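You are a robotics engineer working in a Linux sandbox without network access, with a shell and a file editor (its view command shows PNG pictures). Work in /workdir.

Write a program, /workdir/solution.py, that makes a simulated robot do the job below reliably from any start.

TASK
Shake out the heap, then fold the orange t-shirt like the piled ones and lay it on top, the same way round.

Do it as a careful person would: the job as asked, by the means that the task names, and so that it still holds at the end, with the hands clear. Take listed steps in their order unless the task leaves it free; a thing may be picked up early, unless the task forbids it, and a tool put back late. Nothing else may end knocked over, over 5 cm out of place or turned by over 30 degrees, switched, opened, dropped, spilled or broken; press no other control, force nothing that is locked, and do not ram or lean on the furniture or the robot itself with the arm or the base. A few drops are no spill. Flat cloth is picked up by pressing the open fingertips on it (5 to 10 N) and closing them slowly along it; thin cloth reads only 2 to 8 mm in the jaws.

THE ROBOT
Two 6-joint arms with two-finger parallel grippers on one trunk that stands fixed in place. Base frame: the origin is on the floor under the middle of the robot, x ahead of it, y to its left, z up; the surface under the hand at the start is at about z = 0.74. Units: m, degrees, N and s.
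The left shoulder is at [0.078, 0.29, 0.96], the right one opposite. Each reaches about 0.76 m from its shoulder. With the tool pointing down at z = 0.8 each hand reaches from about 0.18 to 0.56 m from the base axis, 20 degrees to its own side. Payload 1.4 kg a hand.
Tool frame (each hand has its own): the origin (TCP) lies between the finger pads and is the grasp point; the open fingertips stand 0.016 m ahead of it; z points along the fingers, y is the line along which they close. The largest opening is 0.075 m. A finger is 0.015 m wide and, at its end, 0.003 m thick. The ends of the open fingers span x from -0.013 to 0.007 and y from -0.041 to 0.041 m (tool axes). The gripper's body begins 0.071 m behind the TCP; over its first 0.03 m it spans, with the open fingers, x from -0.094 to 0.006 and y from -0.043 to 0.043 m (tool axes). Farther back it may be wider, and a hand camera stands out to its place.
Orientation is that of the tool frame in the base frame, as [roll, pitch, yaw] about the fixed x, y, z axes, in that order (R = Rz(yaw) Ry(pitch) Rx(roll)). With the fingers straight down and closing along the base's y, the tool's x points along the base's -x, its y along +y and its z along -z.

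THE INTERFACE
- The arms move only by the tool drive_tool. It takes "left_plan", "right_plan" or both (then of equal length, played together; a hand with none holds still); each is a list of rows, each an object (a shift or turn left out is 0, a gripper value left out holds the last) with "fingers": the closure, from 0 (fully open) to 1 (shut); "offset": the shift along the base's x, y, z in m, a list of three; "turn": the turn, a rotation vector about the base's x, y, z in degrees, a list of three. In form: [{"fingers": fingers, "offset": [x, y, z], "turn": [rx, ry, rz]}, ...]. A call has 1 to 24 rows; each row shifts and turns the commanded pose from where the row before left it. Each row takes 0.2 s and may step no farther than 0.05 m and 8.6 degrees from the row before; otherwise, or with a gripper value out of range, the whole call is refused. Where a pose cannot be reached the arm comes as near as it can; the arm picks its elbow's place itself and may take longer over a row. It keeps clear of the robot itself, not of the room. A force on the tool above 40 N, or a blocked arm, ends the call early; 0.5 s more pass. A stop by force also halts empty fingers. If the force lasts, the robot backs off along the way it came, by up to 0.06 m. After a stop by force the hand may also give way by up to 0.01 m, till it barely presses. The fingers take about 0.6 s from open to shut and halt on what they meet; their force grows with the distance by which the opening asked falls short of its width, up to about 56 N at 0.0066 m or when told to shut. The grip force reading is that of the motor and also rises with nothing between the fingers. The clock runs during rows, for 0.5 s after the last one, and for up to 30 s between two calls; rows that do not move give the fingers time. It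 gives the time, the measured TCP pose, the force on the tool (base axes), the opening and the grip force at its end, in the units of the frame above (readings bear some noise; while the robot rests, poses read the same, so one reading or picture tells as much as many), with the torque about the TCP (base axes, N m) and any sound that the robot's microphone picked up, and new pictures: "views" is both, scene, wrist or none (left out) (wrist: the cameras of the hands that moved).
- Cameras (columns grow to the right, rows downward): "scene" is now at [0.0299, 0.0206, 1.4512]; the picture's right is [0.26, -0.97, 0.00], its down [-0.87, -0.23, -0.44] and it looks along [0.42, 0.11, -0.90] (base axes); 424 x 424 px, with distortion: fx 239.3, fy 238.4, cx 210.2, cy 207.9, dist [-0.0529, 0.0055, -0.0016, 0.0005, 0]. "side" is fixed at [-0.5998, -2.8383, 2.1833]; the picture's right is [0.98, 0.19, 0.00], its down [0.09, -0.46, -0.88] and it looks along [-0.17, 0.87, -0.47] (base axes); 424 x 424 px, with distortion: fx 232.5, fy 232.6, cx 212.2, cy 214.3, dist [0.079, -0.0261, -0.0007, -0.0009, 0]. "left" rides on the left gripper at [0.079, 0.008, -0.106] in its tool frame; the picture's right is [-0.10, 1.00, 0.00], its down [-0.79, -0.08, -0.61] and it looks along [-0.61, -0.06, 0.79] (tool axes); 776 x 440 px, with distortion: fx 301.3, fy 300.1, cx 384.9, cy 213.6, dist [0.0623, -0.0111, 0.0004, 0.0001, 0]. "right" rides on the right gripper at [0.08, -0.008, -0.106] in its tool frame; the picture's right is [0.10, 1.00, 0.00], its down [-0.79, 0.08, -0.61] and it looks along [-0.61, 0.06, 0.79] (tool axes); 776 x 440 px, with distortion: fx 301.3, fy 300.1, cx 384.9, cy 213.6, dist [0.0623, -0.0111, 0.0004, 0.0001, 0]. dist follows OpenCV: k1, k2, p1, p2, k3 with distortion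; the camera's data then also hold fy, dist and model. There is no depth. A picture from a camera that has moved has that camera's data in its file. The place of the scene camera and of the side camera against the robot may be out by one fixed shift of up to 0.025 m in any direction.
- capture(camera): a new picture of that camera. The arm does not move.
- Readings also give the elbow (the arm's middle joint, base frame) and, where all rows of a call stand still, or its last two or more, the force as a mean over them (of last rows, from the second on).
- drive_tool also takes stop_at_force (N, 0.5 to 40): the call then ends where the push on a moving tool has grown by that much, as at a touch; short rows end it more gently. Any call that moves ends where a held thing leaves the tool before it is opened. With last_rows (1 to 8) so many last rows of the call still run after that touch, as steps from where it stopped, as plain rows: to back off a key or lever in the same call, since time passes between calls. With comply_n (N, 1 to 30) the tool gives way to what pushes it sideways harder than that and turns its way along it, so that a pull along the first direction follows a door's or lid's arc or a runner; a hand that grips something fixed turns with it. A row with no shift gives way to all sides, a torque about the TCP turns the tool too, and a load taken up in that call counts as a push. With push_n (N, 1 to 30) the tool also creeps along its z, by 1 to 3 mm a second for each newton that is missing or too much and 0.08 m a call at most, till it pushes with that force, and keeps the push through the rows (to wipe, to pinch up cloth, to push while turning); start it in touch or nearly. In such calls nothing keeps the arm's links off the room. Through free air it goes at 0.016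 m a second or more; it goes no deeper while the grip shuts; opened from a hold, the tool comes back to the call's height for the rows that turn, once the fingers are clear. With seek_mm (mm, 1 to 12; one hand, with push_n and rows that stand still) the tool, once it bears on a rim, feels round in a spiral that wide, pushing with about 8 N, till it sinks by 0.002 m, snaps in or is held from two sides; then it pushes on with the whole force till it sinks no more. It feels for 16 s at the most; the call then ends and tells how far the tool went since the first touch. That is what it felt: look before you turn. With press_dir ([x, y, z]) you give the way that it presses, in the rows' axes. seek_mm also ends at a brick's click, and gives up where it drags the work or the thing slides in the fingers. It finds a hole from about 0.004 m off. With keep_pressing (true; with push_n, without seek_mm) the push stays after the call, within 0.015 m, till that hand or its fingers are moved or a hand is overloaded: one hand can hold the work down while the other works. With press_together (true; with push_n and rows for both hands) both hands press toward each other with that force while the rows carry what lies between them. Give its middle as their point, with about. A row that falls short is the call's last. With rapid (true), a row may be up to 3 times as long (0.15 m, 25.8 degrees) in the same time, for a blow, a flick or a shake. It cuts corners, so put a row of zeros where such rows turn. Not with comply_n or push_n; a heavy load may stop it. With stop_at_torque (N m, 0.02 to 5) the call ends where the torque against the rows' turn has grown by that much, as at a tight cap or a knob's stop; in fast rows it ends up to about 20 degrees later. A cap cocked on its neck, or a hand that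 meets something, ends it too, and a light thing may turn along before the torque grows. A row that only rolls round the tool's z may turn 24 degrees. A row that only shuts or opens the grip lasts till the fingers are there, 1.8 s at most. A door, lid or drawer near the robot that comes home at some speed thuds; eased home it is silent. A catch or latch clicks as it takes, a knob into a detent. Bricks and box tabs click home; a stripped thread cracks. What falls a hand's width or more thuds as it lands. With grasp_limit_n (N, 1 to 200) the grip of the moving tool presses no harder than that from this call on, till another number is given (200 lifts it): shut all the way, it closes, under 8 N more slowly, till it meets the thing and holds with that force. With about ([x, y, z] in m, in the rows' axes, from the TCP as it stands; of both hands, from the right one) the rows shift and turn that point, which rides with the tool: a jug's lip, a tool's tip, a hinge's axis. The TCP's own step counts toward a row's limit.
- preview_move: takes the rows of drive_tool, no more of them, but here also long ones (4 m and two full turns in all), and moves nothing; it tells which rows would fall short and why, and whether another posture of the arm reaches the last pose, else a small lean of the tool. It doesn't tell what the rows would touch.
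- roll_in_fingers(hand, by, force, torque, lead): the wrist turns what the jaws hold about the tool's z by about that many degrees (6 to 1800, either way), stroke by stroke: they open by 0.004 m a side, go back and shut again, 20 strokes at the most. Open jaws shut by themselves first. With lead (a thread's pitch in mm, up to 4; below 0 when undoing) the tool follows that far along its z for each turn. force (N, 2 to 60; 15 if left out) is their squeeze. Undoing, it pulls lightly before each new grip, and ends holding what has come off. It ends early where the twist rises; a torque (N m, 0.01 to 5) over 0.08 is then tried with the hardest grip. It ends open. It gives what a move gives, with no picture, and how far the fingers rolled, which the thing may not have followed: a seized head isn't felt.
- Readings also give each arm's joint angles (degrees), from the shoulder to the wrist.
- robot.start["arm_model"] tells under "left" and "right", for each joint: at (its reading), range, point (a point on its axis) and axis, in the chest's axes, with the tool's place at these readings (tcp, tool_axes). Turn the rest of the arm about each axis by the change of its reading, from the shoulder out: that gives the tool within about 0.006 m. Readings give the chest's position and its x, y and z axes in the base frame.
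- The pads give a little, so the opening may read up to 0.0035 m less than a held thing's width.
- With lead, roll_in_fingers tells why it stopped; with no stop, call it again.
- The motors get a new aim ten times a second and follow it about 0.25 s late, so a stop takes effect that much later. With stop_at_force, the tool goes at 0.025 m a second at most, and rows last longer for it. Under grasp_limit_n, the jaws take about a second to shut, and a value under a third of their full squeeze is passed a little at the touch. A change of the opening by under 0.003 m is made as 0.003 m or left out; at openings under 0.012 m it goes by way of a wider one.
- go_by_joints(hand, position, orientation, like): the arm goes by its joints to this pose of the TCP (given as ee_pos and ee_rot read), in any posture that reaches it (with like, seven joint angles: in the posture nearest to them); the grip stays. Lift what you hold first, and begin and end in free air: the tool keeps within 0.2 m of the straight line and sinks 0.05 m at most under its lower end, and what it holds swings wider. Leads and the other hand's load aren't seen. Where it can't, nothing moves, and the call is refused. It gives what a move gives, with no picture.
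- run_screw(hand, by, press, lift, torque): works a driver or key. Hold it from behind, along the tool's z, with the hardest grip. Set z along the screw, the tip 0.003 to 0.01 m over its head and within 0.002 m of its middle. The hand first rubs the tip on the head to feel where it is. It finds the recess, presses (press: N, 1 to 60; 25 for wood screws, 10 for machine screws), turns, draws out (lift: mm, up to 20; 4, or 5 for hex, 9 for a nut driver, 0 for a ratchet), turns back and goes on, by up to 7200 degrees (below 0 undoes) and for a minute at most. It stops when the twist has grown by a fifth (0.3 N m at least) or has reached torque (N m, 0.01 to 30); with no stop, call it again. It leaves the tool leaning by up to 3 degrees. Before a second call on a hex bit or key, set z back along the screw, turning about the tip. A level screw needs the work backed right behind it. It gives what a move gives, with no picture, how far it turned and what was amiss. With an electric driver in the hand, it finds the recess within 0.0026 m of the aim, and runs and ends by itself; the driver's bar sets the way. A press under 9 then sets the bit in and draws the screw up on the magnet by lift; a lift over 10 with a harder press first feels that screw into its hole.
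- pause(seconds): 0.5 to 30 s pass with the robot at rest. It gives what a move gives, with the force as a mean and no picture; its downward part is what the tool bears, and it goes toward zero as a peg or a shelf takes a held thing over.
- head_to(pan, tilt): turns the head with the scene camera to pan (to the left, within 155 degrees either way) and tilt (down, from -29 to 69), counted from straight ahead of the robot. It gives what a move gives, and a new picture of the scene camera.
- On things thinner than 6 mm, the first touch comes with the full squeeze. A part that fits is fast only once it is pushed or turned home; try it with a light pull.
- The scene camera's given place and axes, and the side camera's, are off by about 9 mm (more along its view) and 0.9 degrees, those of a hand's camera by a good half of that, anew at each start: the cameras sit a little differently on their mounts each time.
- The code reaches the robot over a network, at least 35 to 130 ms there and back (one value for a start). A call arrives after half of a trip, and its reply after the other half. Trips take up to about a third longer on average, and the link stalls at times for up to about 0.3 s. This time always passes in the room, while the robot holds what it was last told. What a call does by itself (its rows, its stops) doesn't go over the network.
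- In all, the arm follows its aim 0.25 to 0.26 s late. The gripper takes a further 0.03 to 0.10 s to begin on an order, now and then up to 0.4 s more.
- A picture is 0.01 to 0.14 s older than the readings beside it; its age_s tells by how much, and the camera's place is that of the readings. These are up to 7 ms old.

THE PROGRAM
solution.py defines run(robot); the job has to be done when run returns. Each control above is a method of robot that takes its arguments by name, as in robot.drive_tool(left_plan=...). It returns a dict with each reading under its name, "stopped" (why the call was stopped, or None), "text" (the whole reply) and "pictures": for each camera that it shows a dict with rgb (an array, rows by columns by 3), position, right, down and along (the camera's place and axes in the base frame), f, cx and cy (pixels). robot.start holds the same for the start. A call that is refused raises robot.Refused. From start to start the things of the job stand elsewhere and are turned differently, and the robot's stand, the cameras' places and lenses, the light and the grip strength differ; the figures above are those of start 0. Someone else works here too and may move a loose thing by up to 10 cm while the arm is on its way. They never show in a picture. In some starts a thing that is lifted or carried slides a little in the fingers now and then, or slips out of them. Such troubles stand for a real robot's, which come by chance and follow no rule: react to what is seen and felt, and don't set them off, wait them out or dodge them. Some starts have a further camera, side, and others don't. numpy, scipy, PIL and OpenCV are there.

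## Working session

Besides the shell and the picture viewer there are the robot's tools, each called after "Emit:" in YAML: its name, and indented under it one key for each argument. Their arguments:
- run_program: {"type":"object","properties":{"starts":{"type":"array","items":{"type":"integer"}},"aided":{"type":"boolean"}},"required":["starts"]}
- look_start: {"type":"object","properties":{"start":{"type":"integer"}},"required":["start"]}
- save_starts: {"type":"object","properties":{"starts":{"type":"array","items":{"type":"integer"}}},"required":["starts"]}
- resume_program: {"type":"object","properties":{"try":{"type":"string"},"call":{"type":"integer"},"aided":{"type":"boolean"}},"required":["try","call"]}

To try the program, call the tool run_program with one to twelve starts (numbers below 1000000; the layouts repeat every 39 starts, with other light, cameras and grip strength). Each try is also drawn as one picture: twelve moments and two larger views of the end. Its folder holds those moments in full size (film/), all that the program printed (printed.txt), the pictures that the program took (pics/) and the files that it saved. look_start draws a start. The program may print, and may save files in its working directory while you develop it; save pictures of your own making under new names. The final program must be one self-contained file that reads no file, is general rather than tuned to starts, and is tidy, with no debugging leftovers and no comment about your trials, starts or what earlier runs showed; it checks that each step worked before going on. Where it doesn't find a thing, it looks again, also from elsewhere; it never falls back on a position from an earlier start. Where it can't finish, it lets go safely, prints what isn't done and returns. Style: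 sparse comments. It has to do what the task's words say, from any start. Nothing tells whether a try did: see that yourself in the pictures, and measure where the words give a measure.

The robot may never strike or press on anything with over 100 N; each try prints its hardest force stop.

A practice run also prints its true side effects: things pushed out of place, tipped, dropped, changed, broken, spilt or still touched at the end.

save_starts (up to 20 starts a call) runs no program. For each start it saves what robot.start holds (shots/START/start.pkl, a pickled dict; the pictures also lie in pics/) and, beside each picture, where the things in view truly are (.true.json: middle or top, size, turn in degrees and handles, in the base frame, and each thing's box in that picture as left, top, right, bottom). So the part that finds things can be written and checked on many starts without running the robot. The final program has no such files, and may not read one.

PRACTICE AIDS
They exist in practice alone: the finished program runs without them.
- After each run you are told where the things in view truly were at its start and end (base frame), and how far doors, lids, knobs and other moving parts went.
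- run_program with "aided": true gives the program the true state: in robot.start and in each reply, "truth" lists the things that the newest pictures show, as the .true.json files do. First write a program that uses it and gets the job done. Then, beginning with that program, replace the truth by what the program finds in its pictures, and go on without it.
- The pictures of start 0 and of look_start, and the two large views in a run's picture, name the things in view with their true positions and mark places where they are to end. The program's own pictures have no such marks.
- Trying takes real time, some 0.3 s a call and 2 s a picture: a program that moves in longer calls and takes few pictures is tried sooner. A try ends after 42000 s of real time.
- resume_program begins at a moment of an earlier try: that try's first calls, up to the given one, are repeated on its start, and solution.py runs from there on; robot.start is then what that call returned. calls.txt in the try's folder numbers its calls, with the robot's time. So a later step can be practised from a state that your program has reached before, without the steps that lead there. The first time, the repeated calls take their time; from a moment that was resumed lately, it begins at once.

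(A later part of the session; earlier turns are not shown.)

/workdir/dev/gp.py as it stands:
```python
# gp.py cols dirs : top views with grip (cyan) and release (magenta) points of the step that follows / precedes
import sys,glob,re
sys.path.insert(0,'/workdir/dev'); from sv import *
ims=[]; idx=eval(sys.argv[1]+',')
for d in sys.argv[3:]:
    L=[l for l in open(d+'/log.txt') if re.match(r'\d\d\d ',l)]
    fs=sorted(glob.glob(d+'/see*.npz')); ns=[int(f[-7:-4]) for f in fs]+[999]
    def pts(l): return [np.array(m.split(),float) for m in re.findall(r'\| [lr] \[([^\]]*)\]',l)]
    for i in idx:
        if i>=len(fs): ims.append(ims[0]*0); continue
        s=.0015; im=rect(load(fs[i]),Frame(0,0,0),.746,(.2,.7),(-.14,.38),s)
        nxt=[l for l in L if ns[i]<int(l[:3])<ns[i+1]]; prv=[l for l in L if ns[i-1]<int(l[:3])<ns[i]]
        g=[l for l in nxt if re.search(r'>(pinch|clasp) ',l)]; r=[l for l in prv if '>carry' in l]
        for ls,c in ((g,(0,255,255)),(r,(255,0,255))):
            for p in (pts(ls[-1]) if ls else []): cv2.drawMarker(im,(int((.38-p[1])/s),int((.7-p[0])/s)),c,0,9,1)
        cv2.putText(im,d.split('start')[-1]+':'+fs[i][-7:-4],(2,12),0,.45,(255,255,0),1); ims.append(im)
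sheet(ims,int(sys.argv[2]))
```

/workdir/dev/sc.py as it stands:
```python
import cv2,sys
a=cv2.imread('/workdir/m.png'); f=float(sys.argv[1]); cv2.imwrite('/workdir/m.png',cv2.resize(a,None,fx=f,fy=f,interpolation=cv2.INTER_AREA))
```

```bash
cd /workdir; for s in 1 10 42; do echo == $s; grep -v ' T c' runs/038_start$s/log.txt | tail -n +5 | cut -c1-230; done; echo; grep -v ' T c' runs/038_start40/log.txt | tail -n 18 | cut -c1-260;  grep -v ' T c' runs/038_start79/log.txt | tail -n 16 | cut -c1-260
```

```text
== 1
    see: pile (0.451 -0.423 28.3) area 0.1060 spread (0.541 0.022 3.7) ov 0.975 hem [-0.22, -0.221, -0.22] | pile err [  4. -35.] 1.3 neck [119.  16.] open 1.00 top 0.749 hem [[-221.0, 158.0], [-227.0, -112.0]]
    see: pile (0.432 -0.403 27.6) area 0.1030 spread (0.531 0.033 2.7) ov 0.973 hem [-0.22, -0.219, -0.219] | pile err [-3. -9.] 0.6 neck [128.   6.] open 1.00 top 0.749 hem [[-214.0, 142.0], [-216.0, -127.0]]
004 calibrate                    t=11/13 | l [0.52  0.021 0.854] e[ 1  3 -6] F[-5  4 -2] g0.0749 | r [ 0.447 -0.424  0.893] e[-2  1 -7] F[ 0  0 -2] g0.0749
       wish {'left': [0.341, 0.153], 'right': [0.353, -0.105]}
005 shake_out>take>set_down>set_down>travel t=13/15 | l [0.34  0.176 0.849] e[ 1 -2 -3] F[ 4 -2  0] g0.0749 | r [ 0.356 -0.133  0.847] e[ 2 -3 -5] F[4 1 0] g0.0749
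006 shake_out>take>set_down>set_down t=14/16 | l [0.346 0.153 0.778] e[5 0 6] F[-3  2  2] g0.0361 | r [ 0.357 -0.106  0.778] e[ 4 -1  6] F[1 0 2] g0.0361
007 shake_out>take>set_down>set_down>press t=16/34 | l [0.342 0.154 0.743] e[ 5 -3 10] F[1 0 6] g0.0357 | r [ 0.353 -0.107  0.741] e[ 4  2 10] F[-2 -3  6] g0.0357
       stand left off [-4. -0.  1.] rot(tool) [-3.2 -0.2 -0. ] slope 3.4 agree 1.00 at [0.338 0.153] cpu 0.1
       stand right off [ 1. -1.  1.] rot(tool) [0.9 1.  2.2] slope -1.3 agree 1.00 at [ 0.354 -0.109] cpu 0.1
008 shake_out>take>set_down>set_down t=17/50 | l [0.341 0.153 0.757] e[-2  0 -3] F[ 4 -2 -2] g0.0361 | r [ 0.349 -0.106  0.753] e[-3 -5 -5] F[-1 -1 -1] g0.0361
009 shake_out>take>set_down>set_down>press t=18/66 | l [0.343 0.154 0.742] e[ 4 -4  9] F[-1  0  7] g0.0361 | r [ 0.353 -0.102  0.741] e[ 6  3 12] F[1 0 9] g0.0361
       stand left off [-5. -2.  1.] rot(tool) [-3.1  0.1  0.1] slope -0.1 agree 1.00 at [0.339 0.151] cpu 0.1
       stand right off [ 3. -1.  0.] rot(tool) [ 4.9 -1.5  3.5] slope -4.0 agree 1.00 at [ 0.356 -0.104] cpu 0.1
010 shake_out>take>set_down>set_down t=20/81 | l [0.339 0.156 0.752] e[-7  1 -6] F[-1  0 -2] g0.0361 | r [ 0.346 -0.102  0.754] e[-3 -1 -4] F[ 3  2 -2] g0.0361
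011 shake_out>take>set_down>set_down>press t=21/96 | l [0.346 0.154 0.742] e[ 5 -5 10] F[-1  0  7] g0.0361 | r [ 0.346 -0.104  0.741] e[ 3  4 12] F[-2 -1  8] g0.0357
       stand left off [-4. -2.  0.] rot(tool) [-3.2  0.2  0.1] slope 0.1 agree 1.00 at [0.342 0.152] cpu 0.1
       stand right off [2. 0. 3.] rot(tool) [-1.7 -0.6  1.1] slope 6.3 agree 1.00 at [ 0.347 -0.104] cpu 0.1
012 shake_out>take>pinch         t=24/131 | l [0.346 0.143 0.742] e[ 4  2 11] F[-3  3  8] g0.0023 | r [ 0.345 -0.092  0.74 ] e[ 2 -2 12] F[-2 -3  7] g0.0000
== 10
    see: pile (0.366 -0.238 1.1) area 0.0946 spread (0.442 0.202 10.2) ov 0.898 hem [-0.215, -0.215, -0.216] | pile err [-2. 11.] 0.1 neck [121.   0.] open 1.00 top 0.749 hem [[-223.0, 135.0], [-221.0, -135.0]]
    see: pile (0.359 -0.249 1.3) area 0.1014 spread (0.435 0.203 9.9) ov 0.966 hem [-0.218, -0.218, -0.218] | pile err [-9. -0.] 0.3 neck [128.  -1.] open 1.00 top 0.749 hem [[-216.0, 131.0], [-213.0, -138.0]]
004 calibrate                    t=11/10 | l [0.429 0.194 0.854] e[-3 -1 -6] F[-1  0 -2] g0.0750 | r [ 0.374 -0.241  0.894] e[-1  1 -6] F[ 0  1 -2] g0.0750
       wish {'left': [0.29, 0.309], 'right': [0.335, 0.054]}
005 shake_out>take>set_down>set_down>travel t=13/12 | l [0.289 0.331 0.855] e[ 3 -2  3] F[ 3 -1  1] g0.0750 | r [0.34  0.028 0.855] e[ 1 -2  3] F[-8 -7 -1] g0.0750
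006 shake_out>take>set_down>set_down t=14/12 | l [0.292 0.311 0.776] e[1 2 4] F[ 0 -1  2] g0.0360 | r [0.337 0.055 0.779] e[2 1 7] F[-1  0  2] g0.0360
007 shake_out>take>set_down>set_down>press t=16/30 | l [0.29  0.31  0.741] e[2 1 4] F[-2  1  5] g0.0360 | r [0.335 0.053 0.745] e[ 4  7 21] F[2 1 8] g0.0358
       stand left off [1. 2. 1.] rot(tool) [ 0.1  0.4 -2. ] slope -0.4 agree 1.00 at [0.291 0.312] cpu 0.1
       stand right off [-3. -1. -3.] rot(tool) [-0.1  0.5  4.5] slope -0.3 agree 1.00 at [0.331 0.051] cpu 0.1
008 shake_out>take>pinch         t=19/77 | l [0.292 0.294 0.742] e[1 3 5] F[-2  2  6] g0.0000 | r [0.332 0.067 0.745] e[ 5  3 21] F[-3 -6  6] g0.0000
== 42
    see: pile (0.321 -0.288 -2.1) area 0.0963 spread (0.442 0.131 -8.2) ov 0.919 hem [-0.216, -0.215, -0.215] | pile err [-6.  5.] 0.9 neck [131.   0.] open 1.00 top 0.749 hem [[-212.0, 135.0], [-213.0, -133.0]]
    see: pile (0.326 -0.292 -1.7) area 0.1012 spread (0.444 0.136 -7.7) ov 0.967 hem [-0.218, -0.217, -0.217] | pile err [-1.  0.] 1.3 neck [129.  -6.] open 1.00 top 0.749 hem [[-213.0, 132.0], [-216.0, -137.0]]
004 calibrate                    t=10/12 | l [0.411 0.123 0.853] e[-1  0 -7] F[-3  2 -2] g0.0750 | r [ 0.312 -0.295  0.896] e[ 0  3 -4] F[ 0  0 -3] g0.0750
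       wish {'left': [0.327, 0.282], 'right': [0.292, 0.026]}
005 shake_out>take>set_down>set_down>travel t=12/14 | l [0.33  0.303 0.85 ] e[ 0 -4 -2] F[5 0 1] g0.0750 | r [0.29  0.    0.857] e[ 2 -1  5] F[-4 -4 -1] g0.0750
006 shake_out>take>set_down>set_down t=14/15 | l [0.329 0.281 0.775] e[ 3 -1  3] F[0 1 2] g0.0360 | r [0.292 0.024 0.774] e[ 0 -2  2] F[-4 -5  1] g0.0360
007 shake_out>take>set_down>set_down>press t=16/35 | l [0.326 0.281 0.742] e[ 3 -1  6] F[-1  0  5] g0.0360 | r [0.292 0.023 0.743] e[ 4  6 16] F[1 0 8] g0.0359
       stand left off [-8.  4.  1.] rot(tool) [ 1.9 -2.3 -1.4] slope -2.2 agree 1.00 at [0.319 0.285] cpu 0.1
       stand right off [-1.  6. -1.] rot(tool) [-0.  -0.1  2.3] slope -0.7 agree 1.00 at [0.291 0.029] cpu 0.1
008 shake_out>take>set_down>set_down t=16/49 | l [0.328 0.278 0.755] e[-6 -1 -4] F[ 2  0 -3] g0.0360 | r [0.289 0.019 0.752] e[-3 -5 -9] F[ 3  4 -2] g0.0360
009 shake_out>take>set_down>set_down>press t=18/68 | l [0.334 0.278 0.742] e[ 3 -1  8] F[0 0 8] g0.0360 | r [0.29  0.02  0.743] e[ 2  6 15] F[-2 -2  7] g0.0359
       stand left off [2. 2. 1.] rot(tool) [ 0.   0.  -0.2] slope 1.9 agree 1.00 at [0.335 0.28 ] cpu 0.1
       stand right off [-6.  8. -1.] rot(tool) [-1.1  1.4  2. ] slope 1.0 agree 1.00 at [0.284 0.028] cpu 0.1
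010 shake_out>take>set_down>set_down t=20/83 | l [0.324 0.281 0.758] e[-2  0 -1] F[ 4 -1 -2] g0.0360 | r [0.297 0.024 0.758] e[-3  1 -3] F[ 1  2 -1] g0.0360
011 shake_out>take>set_down>set_down>press t=21/99 | l [0.326 0.28  0.742] e[ 4 -1  7] F[0 0 6] g0.0359 | r [0.299 0.022 0.744] e[ 3  8 16] F[-2 -3  6] g0.0359
       stand left off [-5.  5.  0.] rot(tool) [-0.1 -0.  -0.3] slope 0.4 agree 1.00 at [0.321 0.285] cpu 0.1
       stand right off [-6.  9. -1.] rot(tool) [-0.  -0.2  2.5] slope -0.7 agree 1.00 at [0.293 0.031] cpu 0.1
012 shake_out>take>pinch         t=24/143 | l [0.323 0.263 0.741] e[4 0 6] F[0 1 5] g0.0000 | r [0.301 0.035 0.744] e[ 3  3 16] F[-3 -4  6] g0.0022

050 look                         t=0/681
    see: pile (0.425 -0.402 -151.7) area 0.0762 | pile err [-9. -4.] -178.7
       wish {'left': [0.508, 0.218], 'right': [0.45, 0.206]}
051 fold_side>take>set_down>set_down>travel t=121/685 | l [0.533 0.226 0.853] e[0 3 1] F[-11   2   0] g0.0300 | r [0.423 0.199 0.853] e[-3 -2  1] F[-1 -2  1] g0.0300
052 fold_side>take>set_down>set_down t=123/686 | l [0.51  0.226 0.767] e[ 1  8 -5] F[ 9  1 -2] g0.0359 | r [0.45  0.208 0.782] e[ 0  2 10] F[ -8 -10   2] g0.0359
053 fold_side>take>set_down>set_down>press t=125/696 | l [0.503 0.222 0.743] e[ 9  1 19] F[-3  1  8] g0.0359 | r [0.45  0.204 0.744] e[18 23 50] F[-6 -8 10] g0.0359
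       stand left off [-11.  -3.  -0.] rot(tool) [-2.6  3.9 -4.5] slope 2.1 agree 0.86 at [0.492 0.219] cpu 0.1
       stand right off [-14. -13.  -1.] rot(tool) [ 1.1  0.5 -0.2] slope -1.1 agree 0.96 at [0.435 0.191] cpu 0.1
054 fold_side>take>set_down>set_down t=126/710 | l [0.528 0.222 0.764] e[2 4 4] F[-6  3  1] g0.0359 | r [0.463 0.214 0.756] e[-3 -7 -5] F[ -9 -10   3] g0.0359
055 fold_side>take>set_down>set_down>press t=128/733 | l [0.52  0.228 0.744] e[ 9  6 22] F[-1  2  7] g0.0359 | r [0.463 0.214 0.744] e[16 17 51] F[ -8 -10  11] g0.0355
       stand left off [-8. -7. -3.] rot(tool) [-2.8 -9.9 -2. ] slope 0.8 agree 0.92 at [0.512 0.22 ] cpu 0.1
       stand right off [-20. -18.  -1.] rot(tool) [-0.6 -0.1 -1.4] slope -0.5 agree 0.96 at [0.443 0.195] cpu 0.1
056 fold_side>take>set_down>set_down t=130/749 | l [0.528 0.239 0.751] e[  7  22 -11] F[12  3 -4] g0.0359 | r [0.468 0.215 0.752] e[ -5 -17  -9] F[-6 -9  3] g0.0355
057 fold_side>take>set_down>set_down>press t=132/785 | l [0.53  0.24  0.744] e[22 20 21] F[2 6 7] g0.0359 | r [0.469 0.215 0.748] e[14  7 56] F[-3 -4 13] g0.0355
       stand left off [-18.  -8.  -2.] rot(tool) [-2.6 -2.5 -7.5] slope 1.1 agree 1.00 at [0.512 0.232] cpu 0.1
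       stand right off [-25. -16.  -3.] rot(tool) [-1.7 -0.5 -2.3] slope -0.2 agree 0.98 at [0.444 0.199] cpu 0.1
058 fold_side>take>pinch         t=134/811 | l [0.53  0.23  0.744] e[26 28 20] F[2 6 5] g0.0000 | r [0.478 0.217 0.746] e[ 8 20 55] F[-2 -4 10] g0.0026
   !! ['left hand out of reach, approached as far as the arm can: row 6 (row 6: the arm would meet the other arm; short by 0.008 m and 0.0 degrees)', 'right hand out of reach, approached as far as the arm can: row 6 (row 6: the arm is stretched; short by 0.008
035 look                         t=0/457
    see: pile (0.433 -0.396 27.4) area 0.0951 | pile err [ 0. -3.] 0.4
       wish {'left': [0.653, -0.023], 'right': [0.414, -0.094]}
036 fold_side>take>set_down>set_down>travel t=83/461 | l [ 0.675 -0.013  0.858] e[-2  2  6] F[-11   6   0] g0.0299 | r [ 0.391 -0.101  0.857] e[1 0 5] F[-1 -1  1] g0.0297
037 fold_side>take>set_down>set_down t=84/462 | l [ 0.654 -0.022  0.779] e[1 0 7] F[-6  5  2] g0.0361 | r [ 0.412 -0.093  0.775] e[-3  0  3] F[-4 -1  1] g0.0357
038 fold_side>take>set_down>set_down>press t=87/474 | l [ 0.66  -0.027  0.755] e[ 36 -20  68] F[-7  5 10] g0.0361 | r [ 0.41  -0.098  0.74 ] e[ 4  4 13] F[-2  0  5] g0.0357
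       stand left off [  9.   2. -14.] rot(tool) [-1.7  1.6  0.8] slope 1.5 agree 0.86 at [ 0.669 -0.025] cpu 0.1
       stand right off [-1. -2.  1.] rot(tool) [-4.8  8.6 -3.2] slope 3.9 agree 1.00 at [ 0.408 -0.1  ] cpu 0.1
039 fold_side>take>set_down>set_down t=88/482 | l [ 0.637 -0.016  0.761] e[  1   4 -11] F[ 7 -4 -2] g0.0361 | r [ 0.421 -0.089  0.761] e[ 1 -1  4] F[-5 -4  1] g0.0357
040 fold_side>take>set_down>set_down>press t=90/497 | l [ 0.637 -0.017  0.755] e[ 29 -13  54] F[-7  4  9] g0.0361 | r [ 0.418 -0.092  0.742] e[ 5  2 18] F[-3 -2  7] g0.0354
       stand left off [-37.  29. -14.] rot(tool) [-11.9   4.7  -6.3] slope 3.0 agree 0.44 at [0.6   0.011] cpu 0.1
       stand right off [-1.  0.  0.] rot(tool) [-4.3  6.5 -1.5] slope -0.1 agree 1.00 at [ 0.417 -0.092] cpu 0.1
041 fold_side>take>set_down>set_down t=92/507 | l [ 0.665 -0.037  0.766] e[-24  17  -7] F[-3  1  2] g0.0361 | r [ 0.415 -0.093  0.751] e[-2 -3 -7] F[ 1  1 -2] g0.0357
   !! ['left hand out of reach, approached as far as the arm can: row 4 (row 4: the arm is stretched; short by 0.034 m and 3.0 degrees)']
042 fold_side>take>set_down>set_down>press t=92/511 | l [ 0.667 -0.039  0.764] e[ 5  0 73] F[ 1 -1  1] g0.0361 | r [ 0.416 -0.092  0.75 ] e[ 6  4 25] F[4 2 0] g0.0357
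   !! ['left hand out of reach, approached as far as the arm can: row 1 (row 1: the arm is stretched; short by 0.008 m and 1.0 degrees)']
```

```bash
cd /workdir; python3 dev/gp.py 2,3,4,5,6 5 runs/038_start{3,40,49,79,88,81}; python3 dev/sc.py .8
```

```text
(no output)
```

View /workdir/m.png

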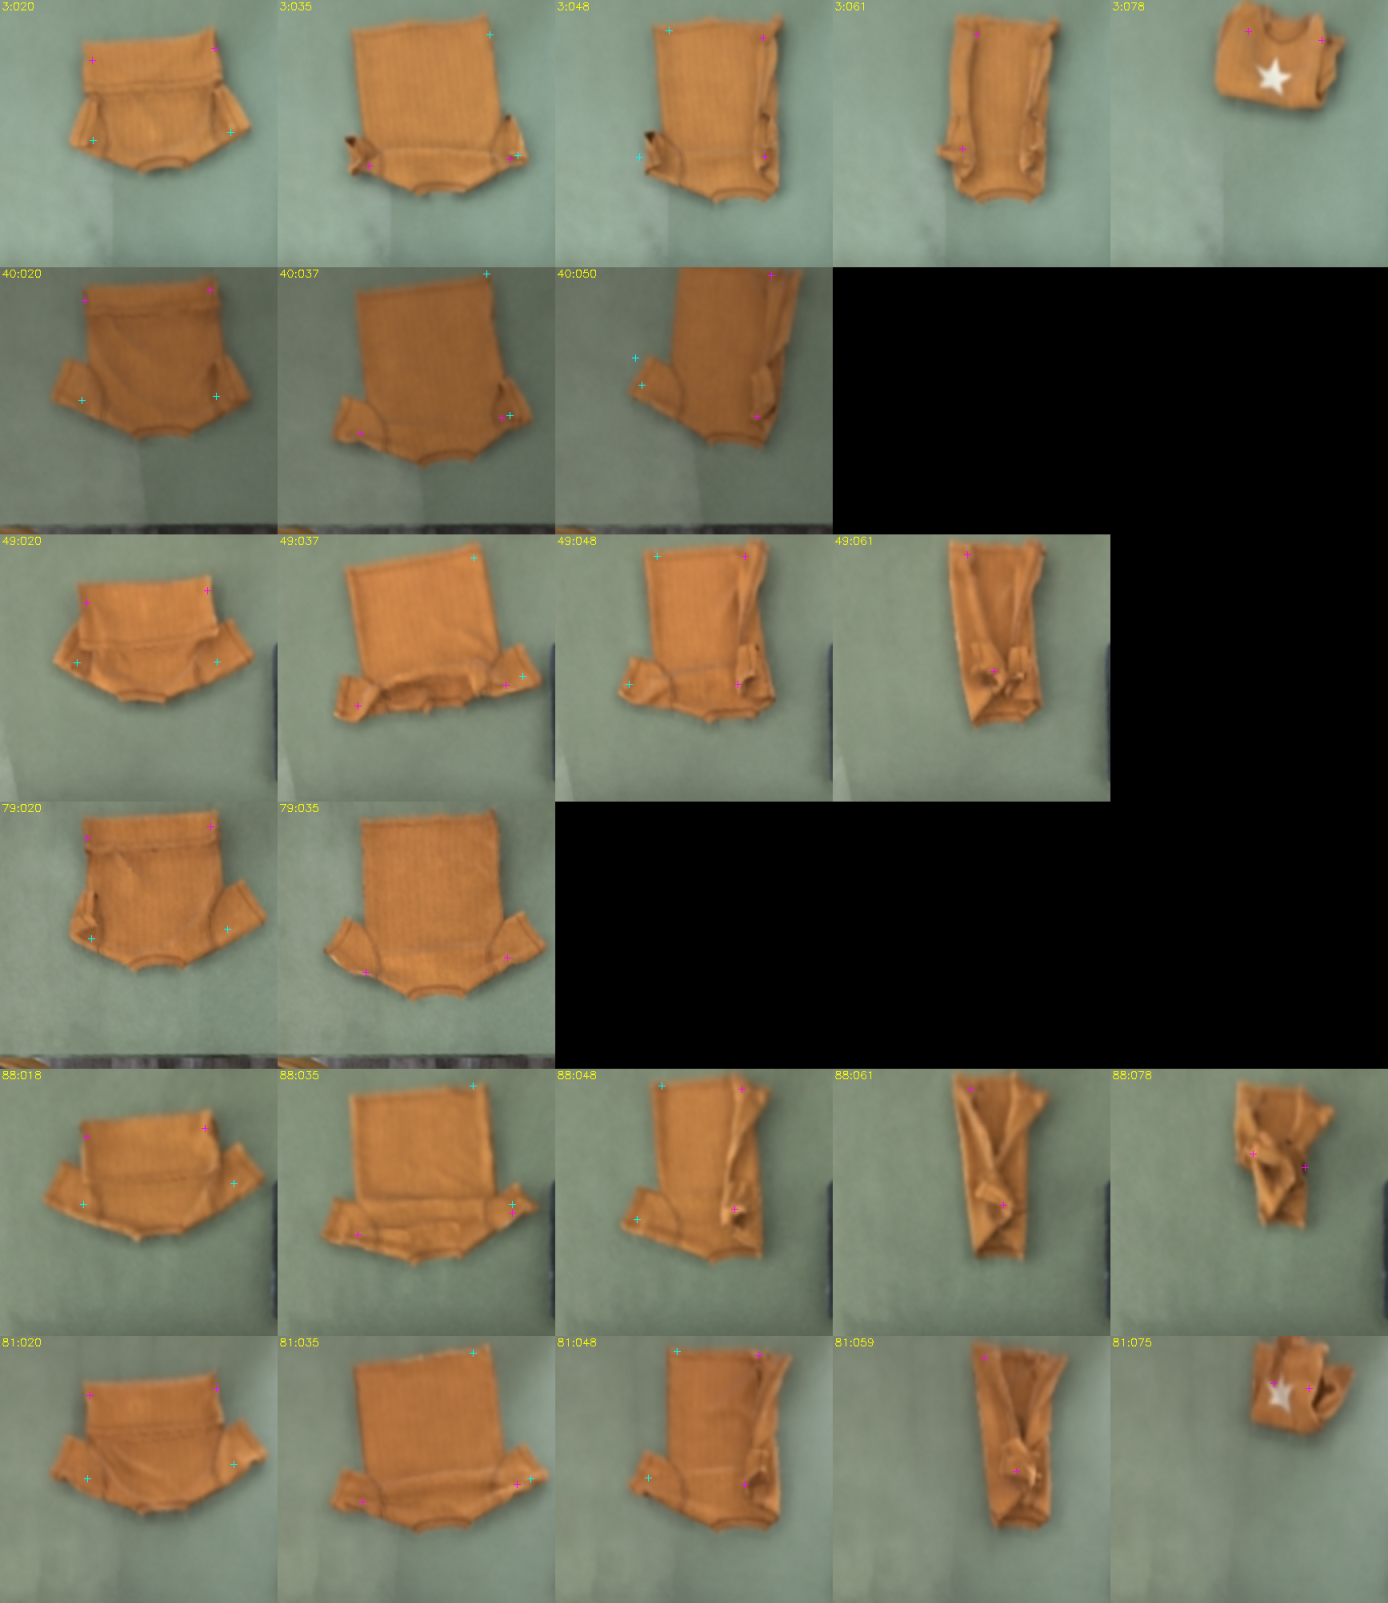

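```bash
cd /workdir; grep -n "def pinch" -A14 runs/037_start1/solution.py | head -40; grep -n "def take" -A32 runs/037_start1/solution.py | tail -40; grep -n "def do" -A45 runs/037_start1/solution.py | tail -50 | cut -c1-190
```

```text
301:    def pinch(self, opening):
302-        """Closes the pressing fingertips along the cloth."""
303-        self.play([shifted(self.aim, UP * .0015 * (i % 2)) for i in range(7)],
304-                  openings=[*np.linspace(opening, .015, 6)[1:], 0])
305-        return all(map(self.holds, HANDS))
306-
307-    def let_go(self):
308-        self.play([self.aim], openings=[.03])
309-        back = shifted(self.aim, {hand: -.035 * attitude[:, 2] for hand, (_, attitude) in self.aim.items()})
310-        self.go(arrange(back), arrange(shifted(parted(back, .025), UP * .07)), speed=.12)
311-
312-    def clasp(self, poses, opening, depth):
313-        """Slides the lower fingertips, which start at poses, under two opposite edges and shuts the jaws there."""
314-        self.go(jaws(shifted(poses, UP * .03), opening), openings=[opening])
315-        if not self.press(jaws(poses, opening), force=3):
725:    def take(self, wish, opening=.045):
726-        poses = arrange(wish, level=True, pile=self.pile)
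727-        self.arms.travel(arrange(shifted(parted(poses, .025), UP * .1), pile=self.pile))
728-        poses = self.set_down(wish, poses, opening)
729-        if not self.arms.pinch(opening):
730-            raise Failed('the fingers got no hold of the shirt')
731-        return poses
732-
733-    def clasp(self, wish):
734-        """Takes the two side edges, which lie 0.035 m outside the wished poses."""
735-        arms = self.arms
736-        outer = parted(wish, .047)
737-        fitted = arrange(jaws(shifted(parted(wish, .012), UP * .005), .02), jaws(outer, .05),
738-                         jaws(shifted(outer, UP * .03), .05), pile=self.pile)
739-        poses = {hand: (outer[hand][0], fitted[hand][1]) for hand in HANDS}
740-        arms.travel(arrange(shifted(parted(poses, .02), UP * .12), pile=self.pile))
741-        if not arms.clasp(poses, .05, P['depth']):
742-            raise Failed('the fingers got no hold of the folded shirt')
743-
744-    def berth(self):
745-        """Where the middle of the shirt can lie with room for a hand between it and the pile."""
746-        rim = max(self.pile(x - self.pile.x, TRAY_HALF_WIDTH)[1] for x in (.34, .42))
747-        return Frame(.38, max(rim + .175, .06), 5)
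748-
749-    def shake_out(self, shirt):
750-        """Lifts the shirt by its hem, shakes it and lays it face down with the collar toward the robot."""
751-        grip, place = shirt.moved(HEM + P['hem_in']), self.berth().moved(0, .07)
752-        held = self.take(opposed(grip, FLOOR, .11), opening=P['hem_open'])
753-        half = np.linalg.norm(self.arms.pose('left')[0] - self.arms.pose('right')[0]) / 2 + P['taut']
754-
755-        def holding(frame, height, pitch):
756-            return opposed(frame, FLOOR + height, half, pitch, P['cup'])
757-
823-        self.fold_side(back, -1, goal)
824-        self.look()
825-        back = goal.moved(0, self.shirt.edge(goal, .12, 1) - .135)
826-        self.fold_side(back, 1, back.moved(0, .022))
827-        self.look()
828-        strip, length, half = self.shirt.box(back.angle, TABLE + .015)
829-        place = self.fold_over(strip, length)
830-        self.look()
831-        packet, length, half = self.shirt.box(place.angle, TABLE + .025)
832-        self.stack(packet, half)
833-        self.arms.park()
834-
835-
836-def run(robot):
837-    Job(robot).do()
838-
839-
840-# ================================================================ development only
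841-import os, time, traceback, pickle
842-START = int(os.getcwd().split('start')[-1].split('_')[0]) if 'start' in os.getcwd() else 0
843-LOG = open('log.txt', 'w')
844-def log(*a): print(*a, file=LOG, flush=True)
845-def truth_frames(T):
846-    o = [t for t in T if 'orange' in t['name']]; p = [t for t in T if 'teal' in t['name']]
847-    return (o[0] if o else None), (Frame(*p[0]['centre'][:2], p[0]['yaw'] + 90) if p else None)
848-def fs(f): return 'None' if f is None else '(%.3f %.3f %.1f)' % (f.x, f.y, f.angle)
849-class Spy:
850-    def __init__(s, robot): s.robot = robot; s.start = robot.start; s.Refused = robot.Refused; s.t0 = time.time(); s.job = None; s.n = 0; s.T = robot.start.get('truth')
851-    def __getattr__(s, name):
852-        def call(**k):
853-            fr = [f.name for f in traceback.extract_stack()[:-1] if f.name not in ('<module>', 'run', 'run0', 'play', 'go', '<listcomp>', 'see')]
854-            fr = fr[fr.index('do') + 1:] if 'do' in fr else fr[-3:]
855-            tag = '>'.join(fr)
856-            if name == 'drive_tool' and 'views' not in k:
857-                for key, v in SPY_VIEWS.items():
858-                    if tag.startswith(key[0]) and key[1] in tag: k['views'] = v
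859-            r = getattr(s.robot, name)(**k); s.n += 1
860-            line = '%03d %-28s t=%.0f/%.0f' % (s.n, tag, r.get('time', 0), time.time() - s.t0)
861-            if name == 'drive_tool':
--
979:def do(self):
980-    self.look(); self.calibrate()
981-    if P['mode']: narrow(self, self.shirt.spread())
982-    else:
983-        place = shake_out(self, self.shirt.spread()); self.look()
984-        place = place.moved(0, (self.shirt.edge(place, .22, 1) + self.shirt.edge(place, .22, -1)) / 2)
985-        relay(self, place)
986-    self.look()
987-Job.do = do
988-def closeup(spy): pass
```

```bash
cd /workdir; python3 - <<'E'
import cv2,numpy as np,glob
fs=['runs/038_start1/al06.jpg','runs/038_start10/al01.jpg','runs/038_start10/al02.jpg','runs/038_start42/al05.jpg']
fs+=sorted(glob.glob('runs/038_start79/al*.jpg'))[-4::2]
ims=[cv2.imread(f)[40:330,130:640] for f in fs]
cv2.imwrite('m.png',np.vstack([np.hstack(ims[i:i+2]) for i in (0,2,4)]))
E
```

```text
(no output)
```

View /workdir/m.png

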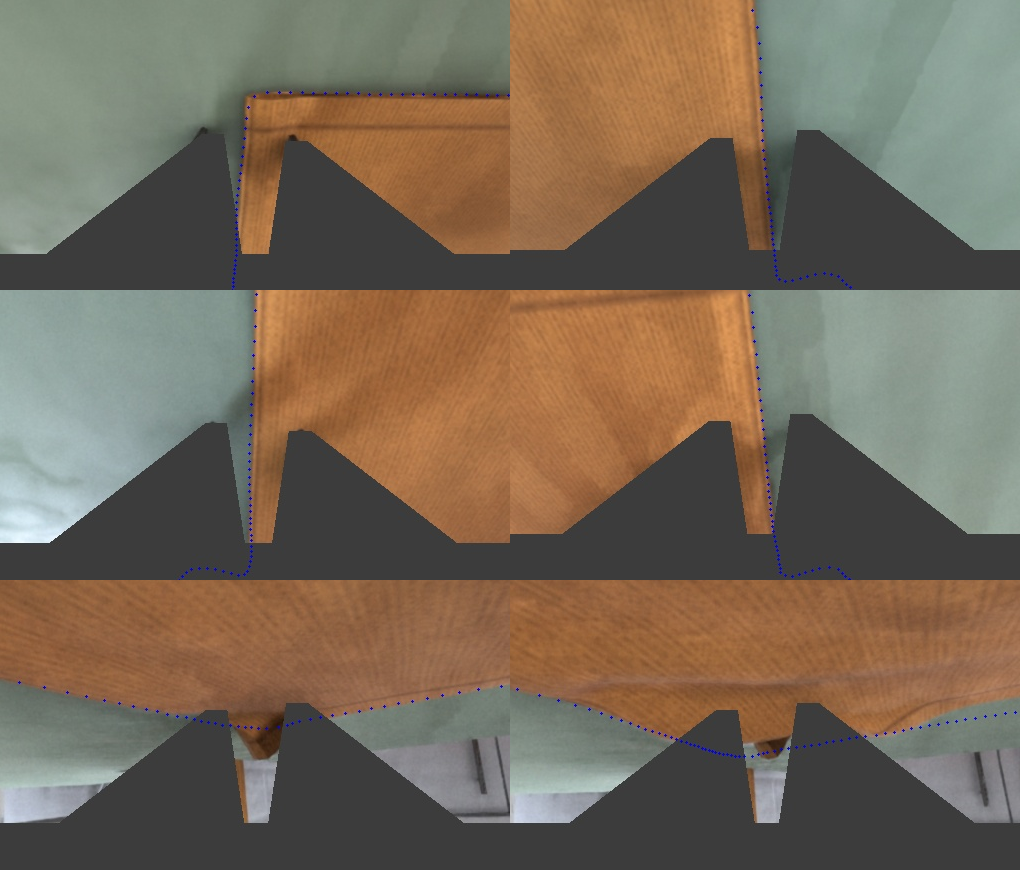

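```bash
cd /workdir; sed -n '/^def shake_out/,/^def do/p' dev/x_037.py | cut -c1-210; head -5 dev/x_037.py | cut -c1-300; grep -h "pinch" runs/037*/log.txt | grep -o "g0\.[0-9]*" | tr '\n' ' '; echo; grep -h "pinch" runs/038*/log.txt | awk '{print $2}' | tr '\n' ' '; grep -h "pinch" runs/038*/log.txt | grep -o "g0\.[0-9]*" | tr '\n' ' '
```

```text
def shake_out(self, shirt):
    nearest = min(shirt(HEM, a)[0] for a in (-.125, .125))
    inset = max(.035, .29 - nearest)
    grip, place, L = shirt.moved(HEM + inset), self.berth().moved(-.07, .04), COLLAR - HEM - inset
    held = self.take(flanking(grip, FLOOR, .125, 0), opening=.04)
    half = span(self)
    def holding(frame, height, pitch): return flanking(frame, FLOOR + height, half, 15, pitch)
    self.carry(shifted(held, UP * .08 + shirt.axes[0] * .01), holding(grip.moved(.1), .24, 40), holding(place.moved(.02), L + .05, 50), speed=.2)
    shake(self, holding(place.moved(.02), L + .08, 50))
    self.carry(holding(place.moved(-.07), L + .025, 45), speed=.12)
    self.carry(*[holding(place.moved(along), height, pitch) for along, height, pitch in (
        (-.06, L - .015, 45), (.02, L - .08, 40), (L - .17, .15, 35), (L - .07, .07, 25), (L - .01, .014, 15))], speed=.15)
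    self.arms.let_go()
    return place
def relay(self, back):
    sh = self.shirt; place = self.berth().moved(-.015, .03); L = .3
    wish = {}
    for hand in HANDS:
        across = SIDE[hand] * .135
        wish[hand] = back(sh.reach(back, across, -1) + .012, across, FLOOR), facing(back.angle - 115 * SIDE[hand], 18)
    held = self.take(wish, opening=.04)
    half = span(self) + .004
    def holding(along, height, pitch): return spanning(place.moved(along), FLOOR + height, half, pitch, 0, 25)
    self.carry(shifted(held, UP * .04), holding(.08, .2, 20), holding(.2, .36, 35), speed=.2)
    shake(self, holding(.2, .39, 35))
    self.carry(holding(L, L + .03, 50), speed=.12)
    self.carry(holding(L, L - .005, 50), holding(L - .07, L - .065, 45), holding(L - .17, L - .16, 35), holding(.075, .1, 25), holding(.02 + P['back'] * -1 + .03, .088, 20), speed=.15, views='wrist')
    self.carry(holding(.05 - P['back'] / 2, .05, 10), holding(.05, .012, 0), speed=.08, views='wrist')
    self.carry(holding(-.015, .012, 0), speed=.08)
    self.arms.let_go()
def narrow(self, shirt):
    al = np.interp(.08, (.056, .113, .216), (.13, .103, .045)) - .01
    grip, place = shirt.moved(al), self.berth().moved(-.03, .03)
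    L = al - HEM
    wish = {}
    for hand in HANDS:
        tip = grip(0, SIDE[hand] * .08, FLOOR); way = tip[:2] - vec(.06, .3 * SIDE[hand])
        wish[hand] = tip, facing(np.degrees(np.arctan2(way[1], way[0])), np.interp(np.linalg.norm(way), (.45, .55, .72), (25, 30, 55)))
    held = self.take(wish, opening=.035)
    half = span(self)
    def holding(frame, height, pitch): return spanning(frame, FLOOR + height, half, pitch, 45, 25)
    self.carry(shifted(held, UP * .06 - shirt.axes[0] * .015), holding(grip.moved(-.11), .24, 30), holding(place.moved(.14), .39, 40), speed=.2)
    shake(self, holding(place.moved(.14), .42, 40))
    self.carry(holding(place.moved(L + .01), L + .035, 50), speed=.12)
    self.carry(*[holding(place.moved(a), h, pitch) for a, h, pitch in ((L, L, 50), (L - .07, L - .065, 45), (L - .18, L - .165, 40), (.05, .07, 40), (0, .012, 40))], speed=.15, views='wrist')
    self.arms.let_go()
def do(self):
VARIANTS = [dict(mode=0, back=.03), dict(mode=0, back=.01), dict(mode=1)]
def spanning(frame, z, half, pitch, toe, lean):
    both = turn([0, 0, frame.angle]) @ turn([0, -pitch, 0])
    return {hand: (frame(0, SIDE[hand] * half, z), both @ facing((toe - 90) * SIDE[hand], lean)) for hand in HANDS}
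def span(self): return np.linalg.norm(self.arms.pose('left')[0] - self.arms.pose('right')[0]) / 2 + P['taut']
g0.0023 g0.0030 g0.0030 g0.0030 g0.0020 g0.0042 g0.0026 g0.0020 g0.0030 g0.0030 g0.0027 g0.0019 g0.0020 g0.0027 g0.0027 g0.0023 g0.0022 g0.0041 g0.0022 g0.0030 g0.0022 g0.0052 g0.0032 g0.0022 g0.0023 g0.0020 g0.0027 g0.0051 g0.0030 g0.0023 g0.0029 g0.0017 
shake_out>take>pinch shake_out>take>pinch shake_out>take>pinch lay_out>take>pinch fold_side>take>pinch fold_side>take>pinch shake_out>take>pinch lay_out>take>pinch fold_side>take>pinch fold_side>take>pinch shake_out>take>pinch shake_out>take>pinch lay_out>take>pinch fold_side>take>pinch fold_side>take>pinch shake_out>take>pinch lay_out>take>pinch shake_out>take>pinch lay_out>take>pinch fold_side>take>pinch fold_side>take>pinch shake_out>take>pinch lay_out>take>pinch fold_side>take>pinch fold_side>take>pinch g0.0023 g0.0000 g0.0000 g0.0000 g0.0020 g0.0027 g0.0047 g0.0043 g0.0020 g0.0062 g0.0020 g0.0027 g0.0019 g0.0022 g0.0030 g0.0041 g0.0019 g0.0044 g0.0000 g0.0026 g0.0000 g0.0022 g0.0020 g0.0020 g0.0023 g0.0027 g0.0020 g0.0020 g0.0023 g0.0020 g0.0021 g0.0023 g0.0021 g0.0028 g0.0017 g0.0020 g0.0029 g0.0026 g0.0017 g0.0023 g0.0017 g0.0023 g0.0020 g0.0031 g0.0027 g0.0020 g0.0019 g0.0054 g0.0019 g0.0027 
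```

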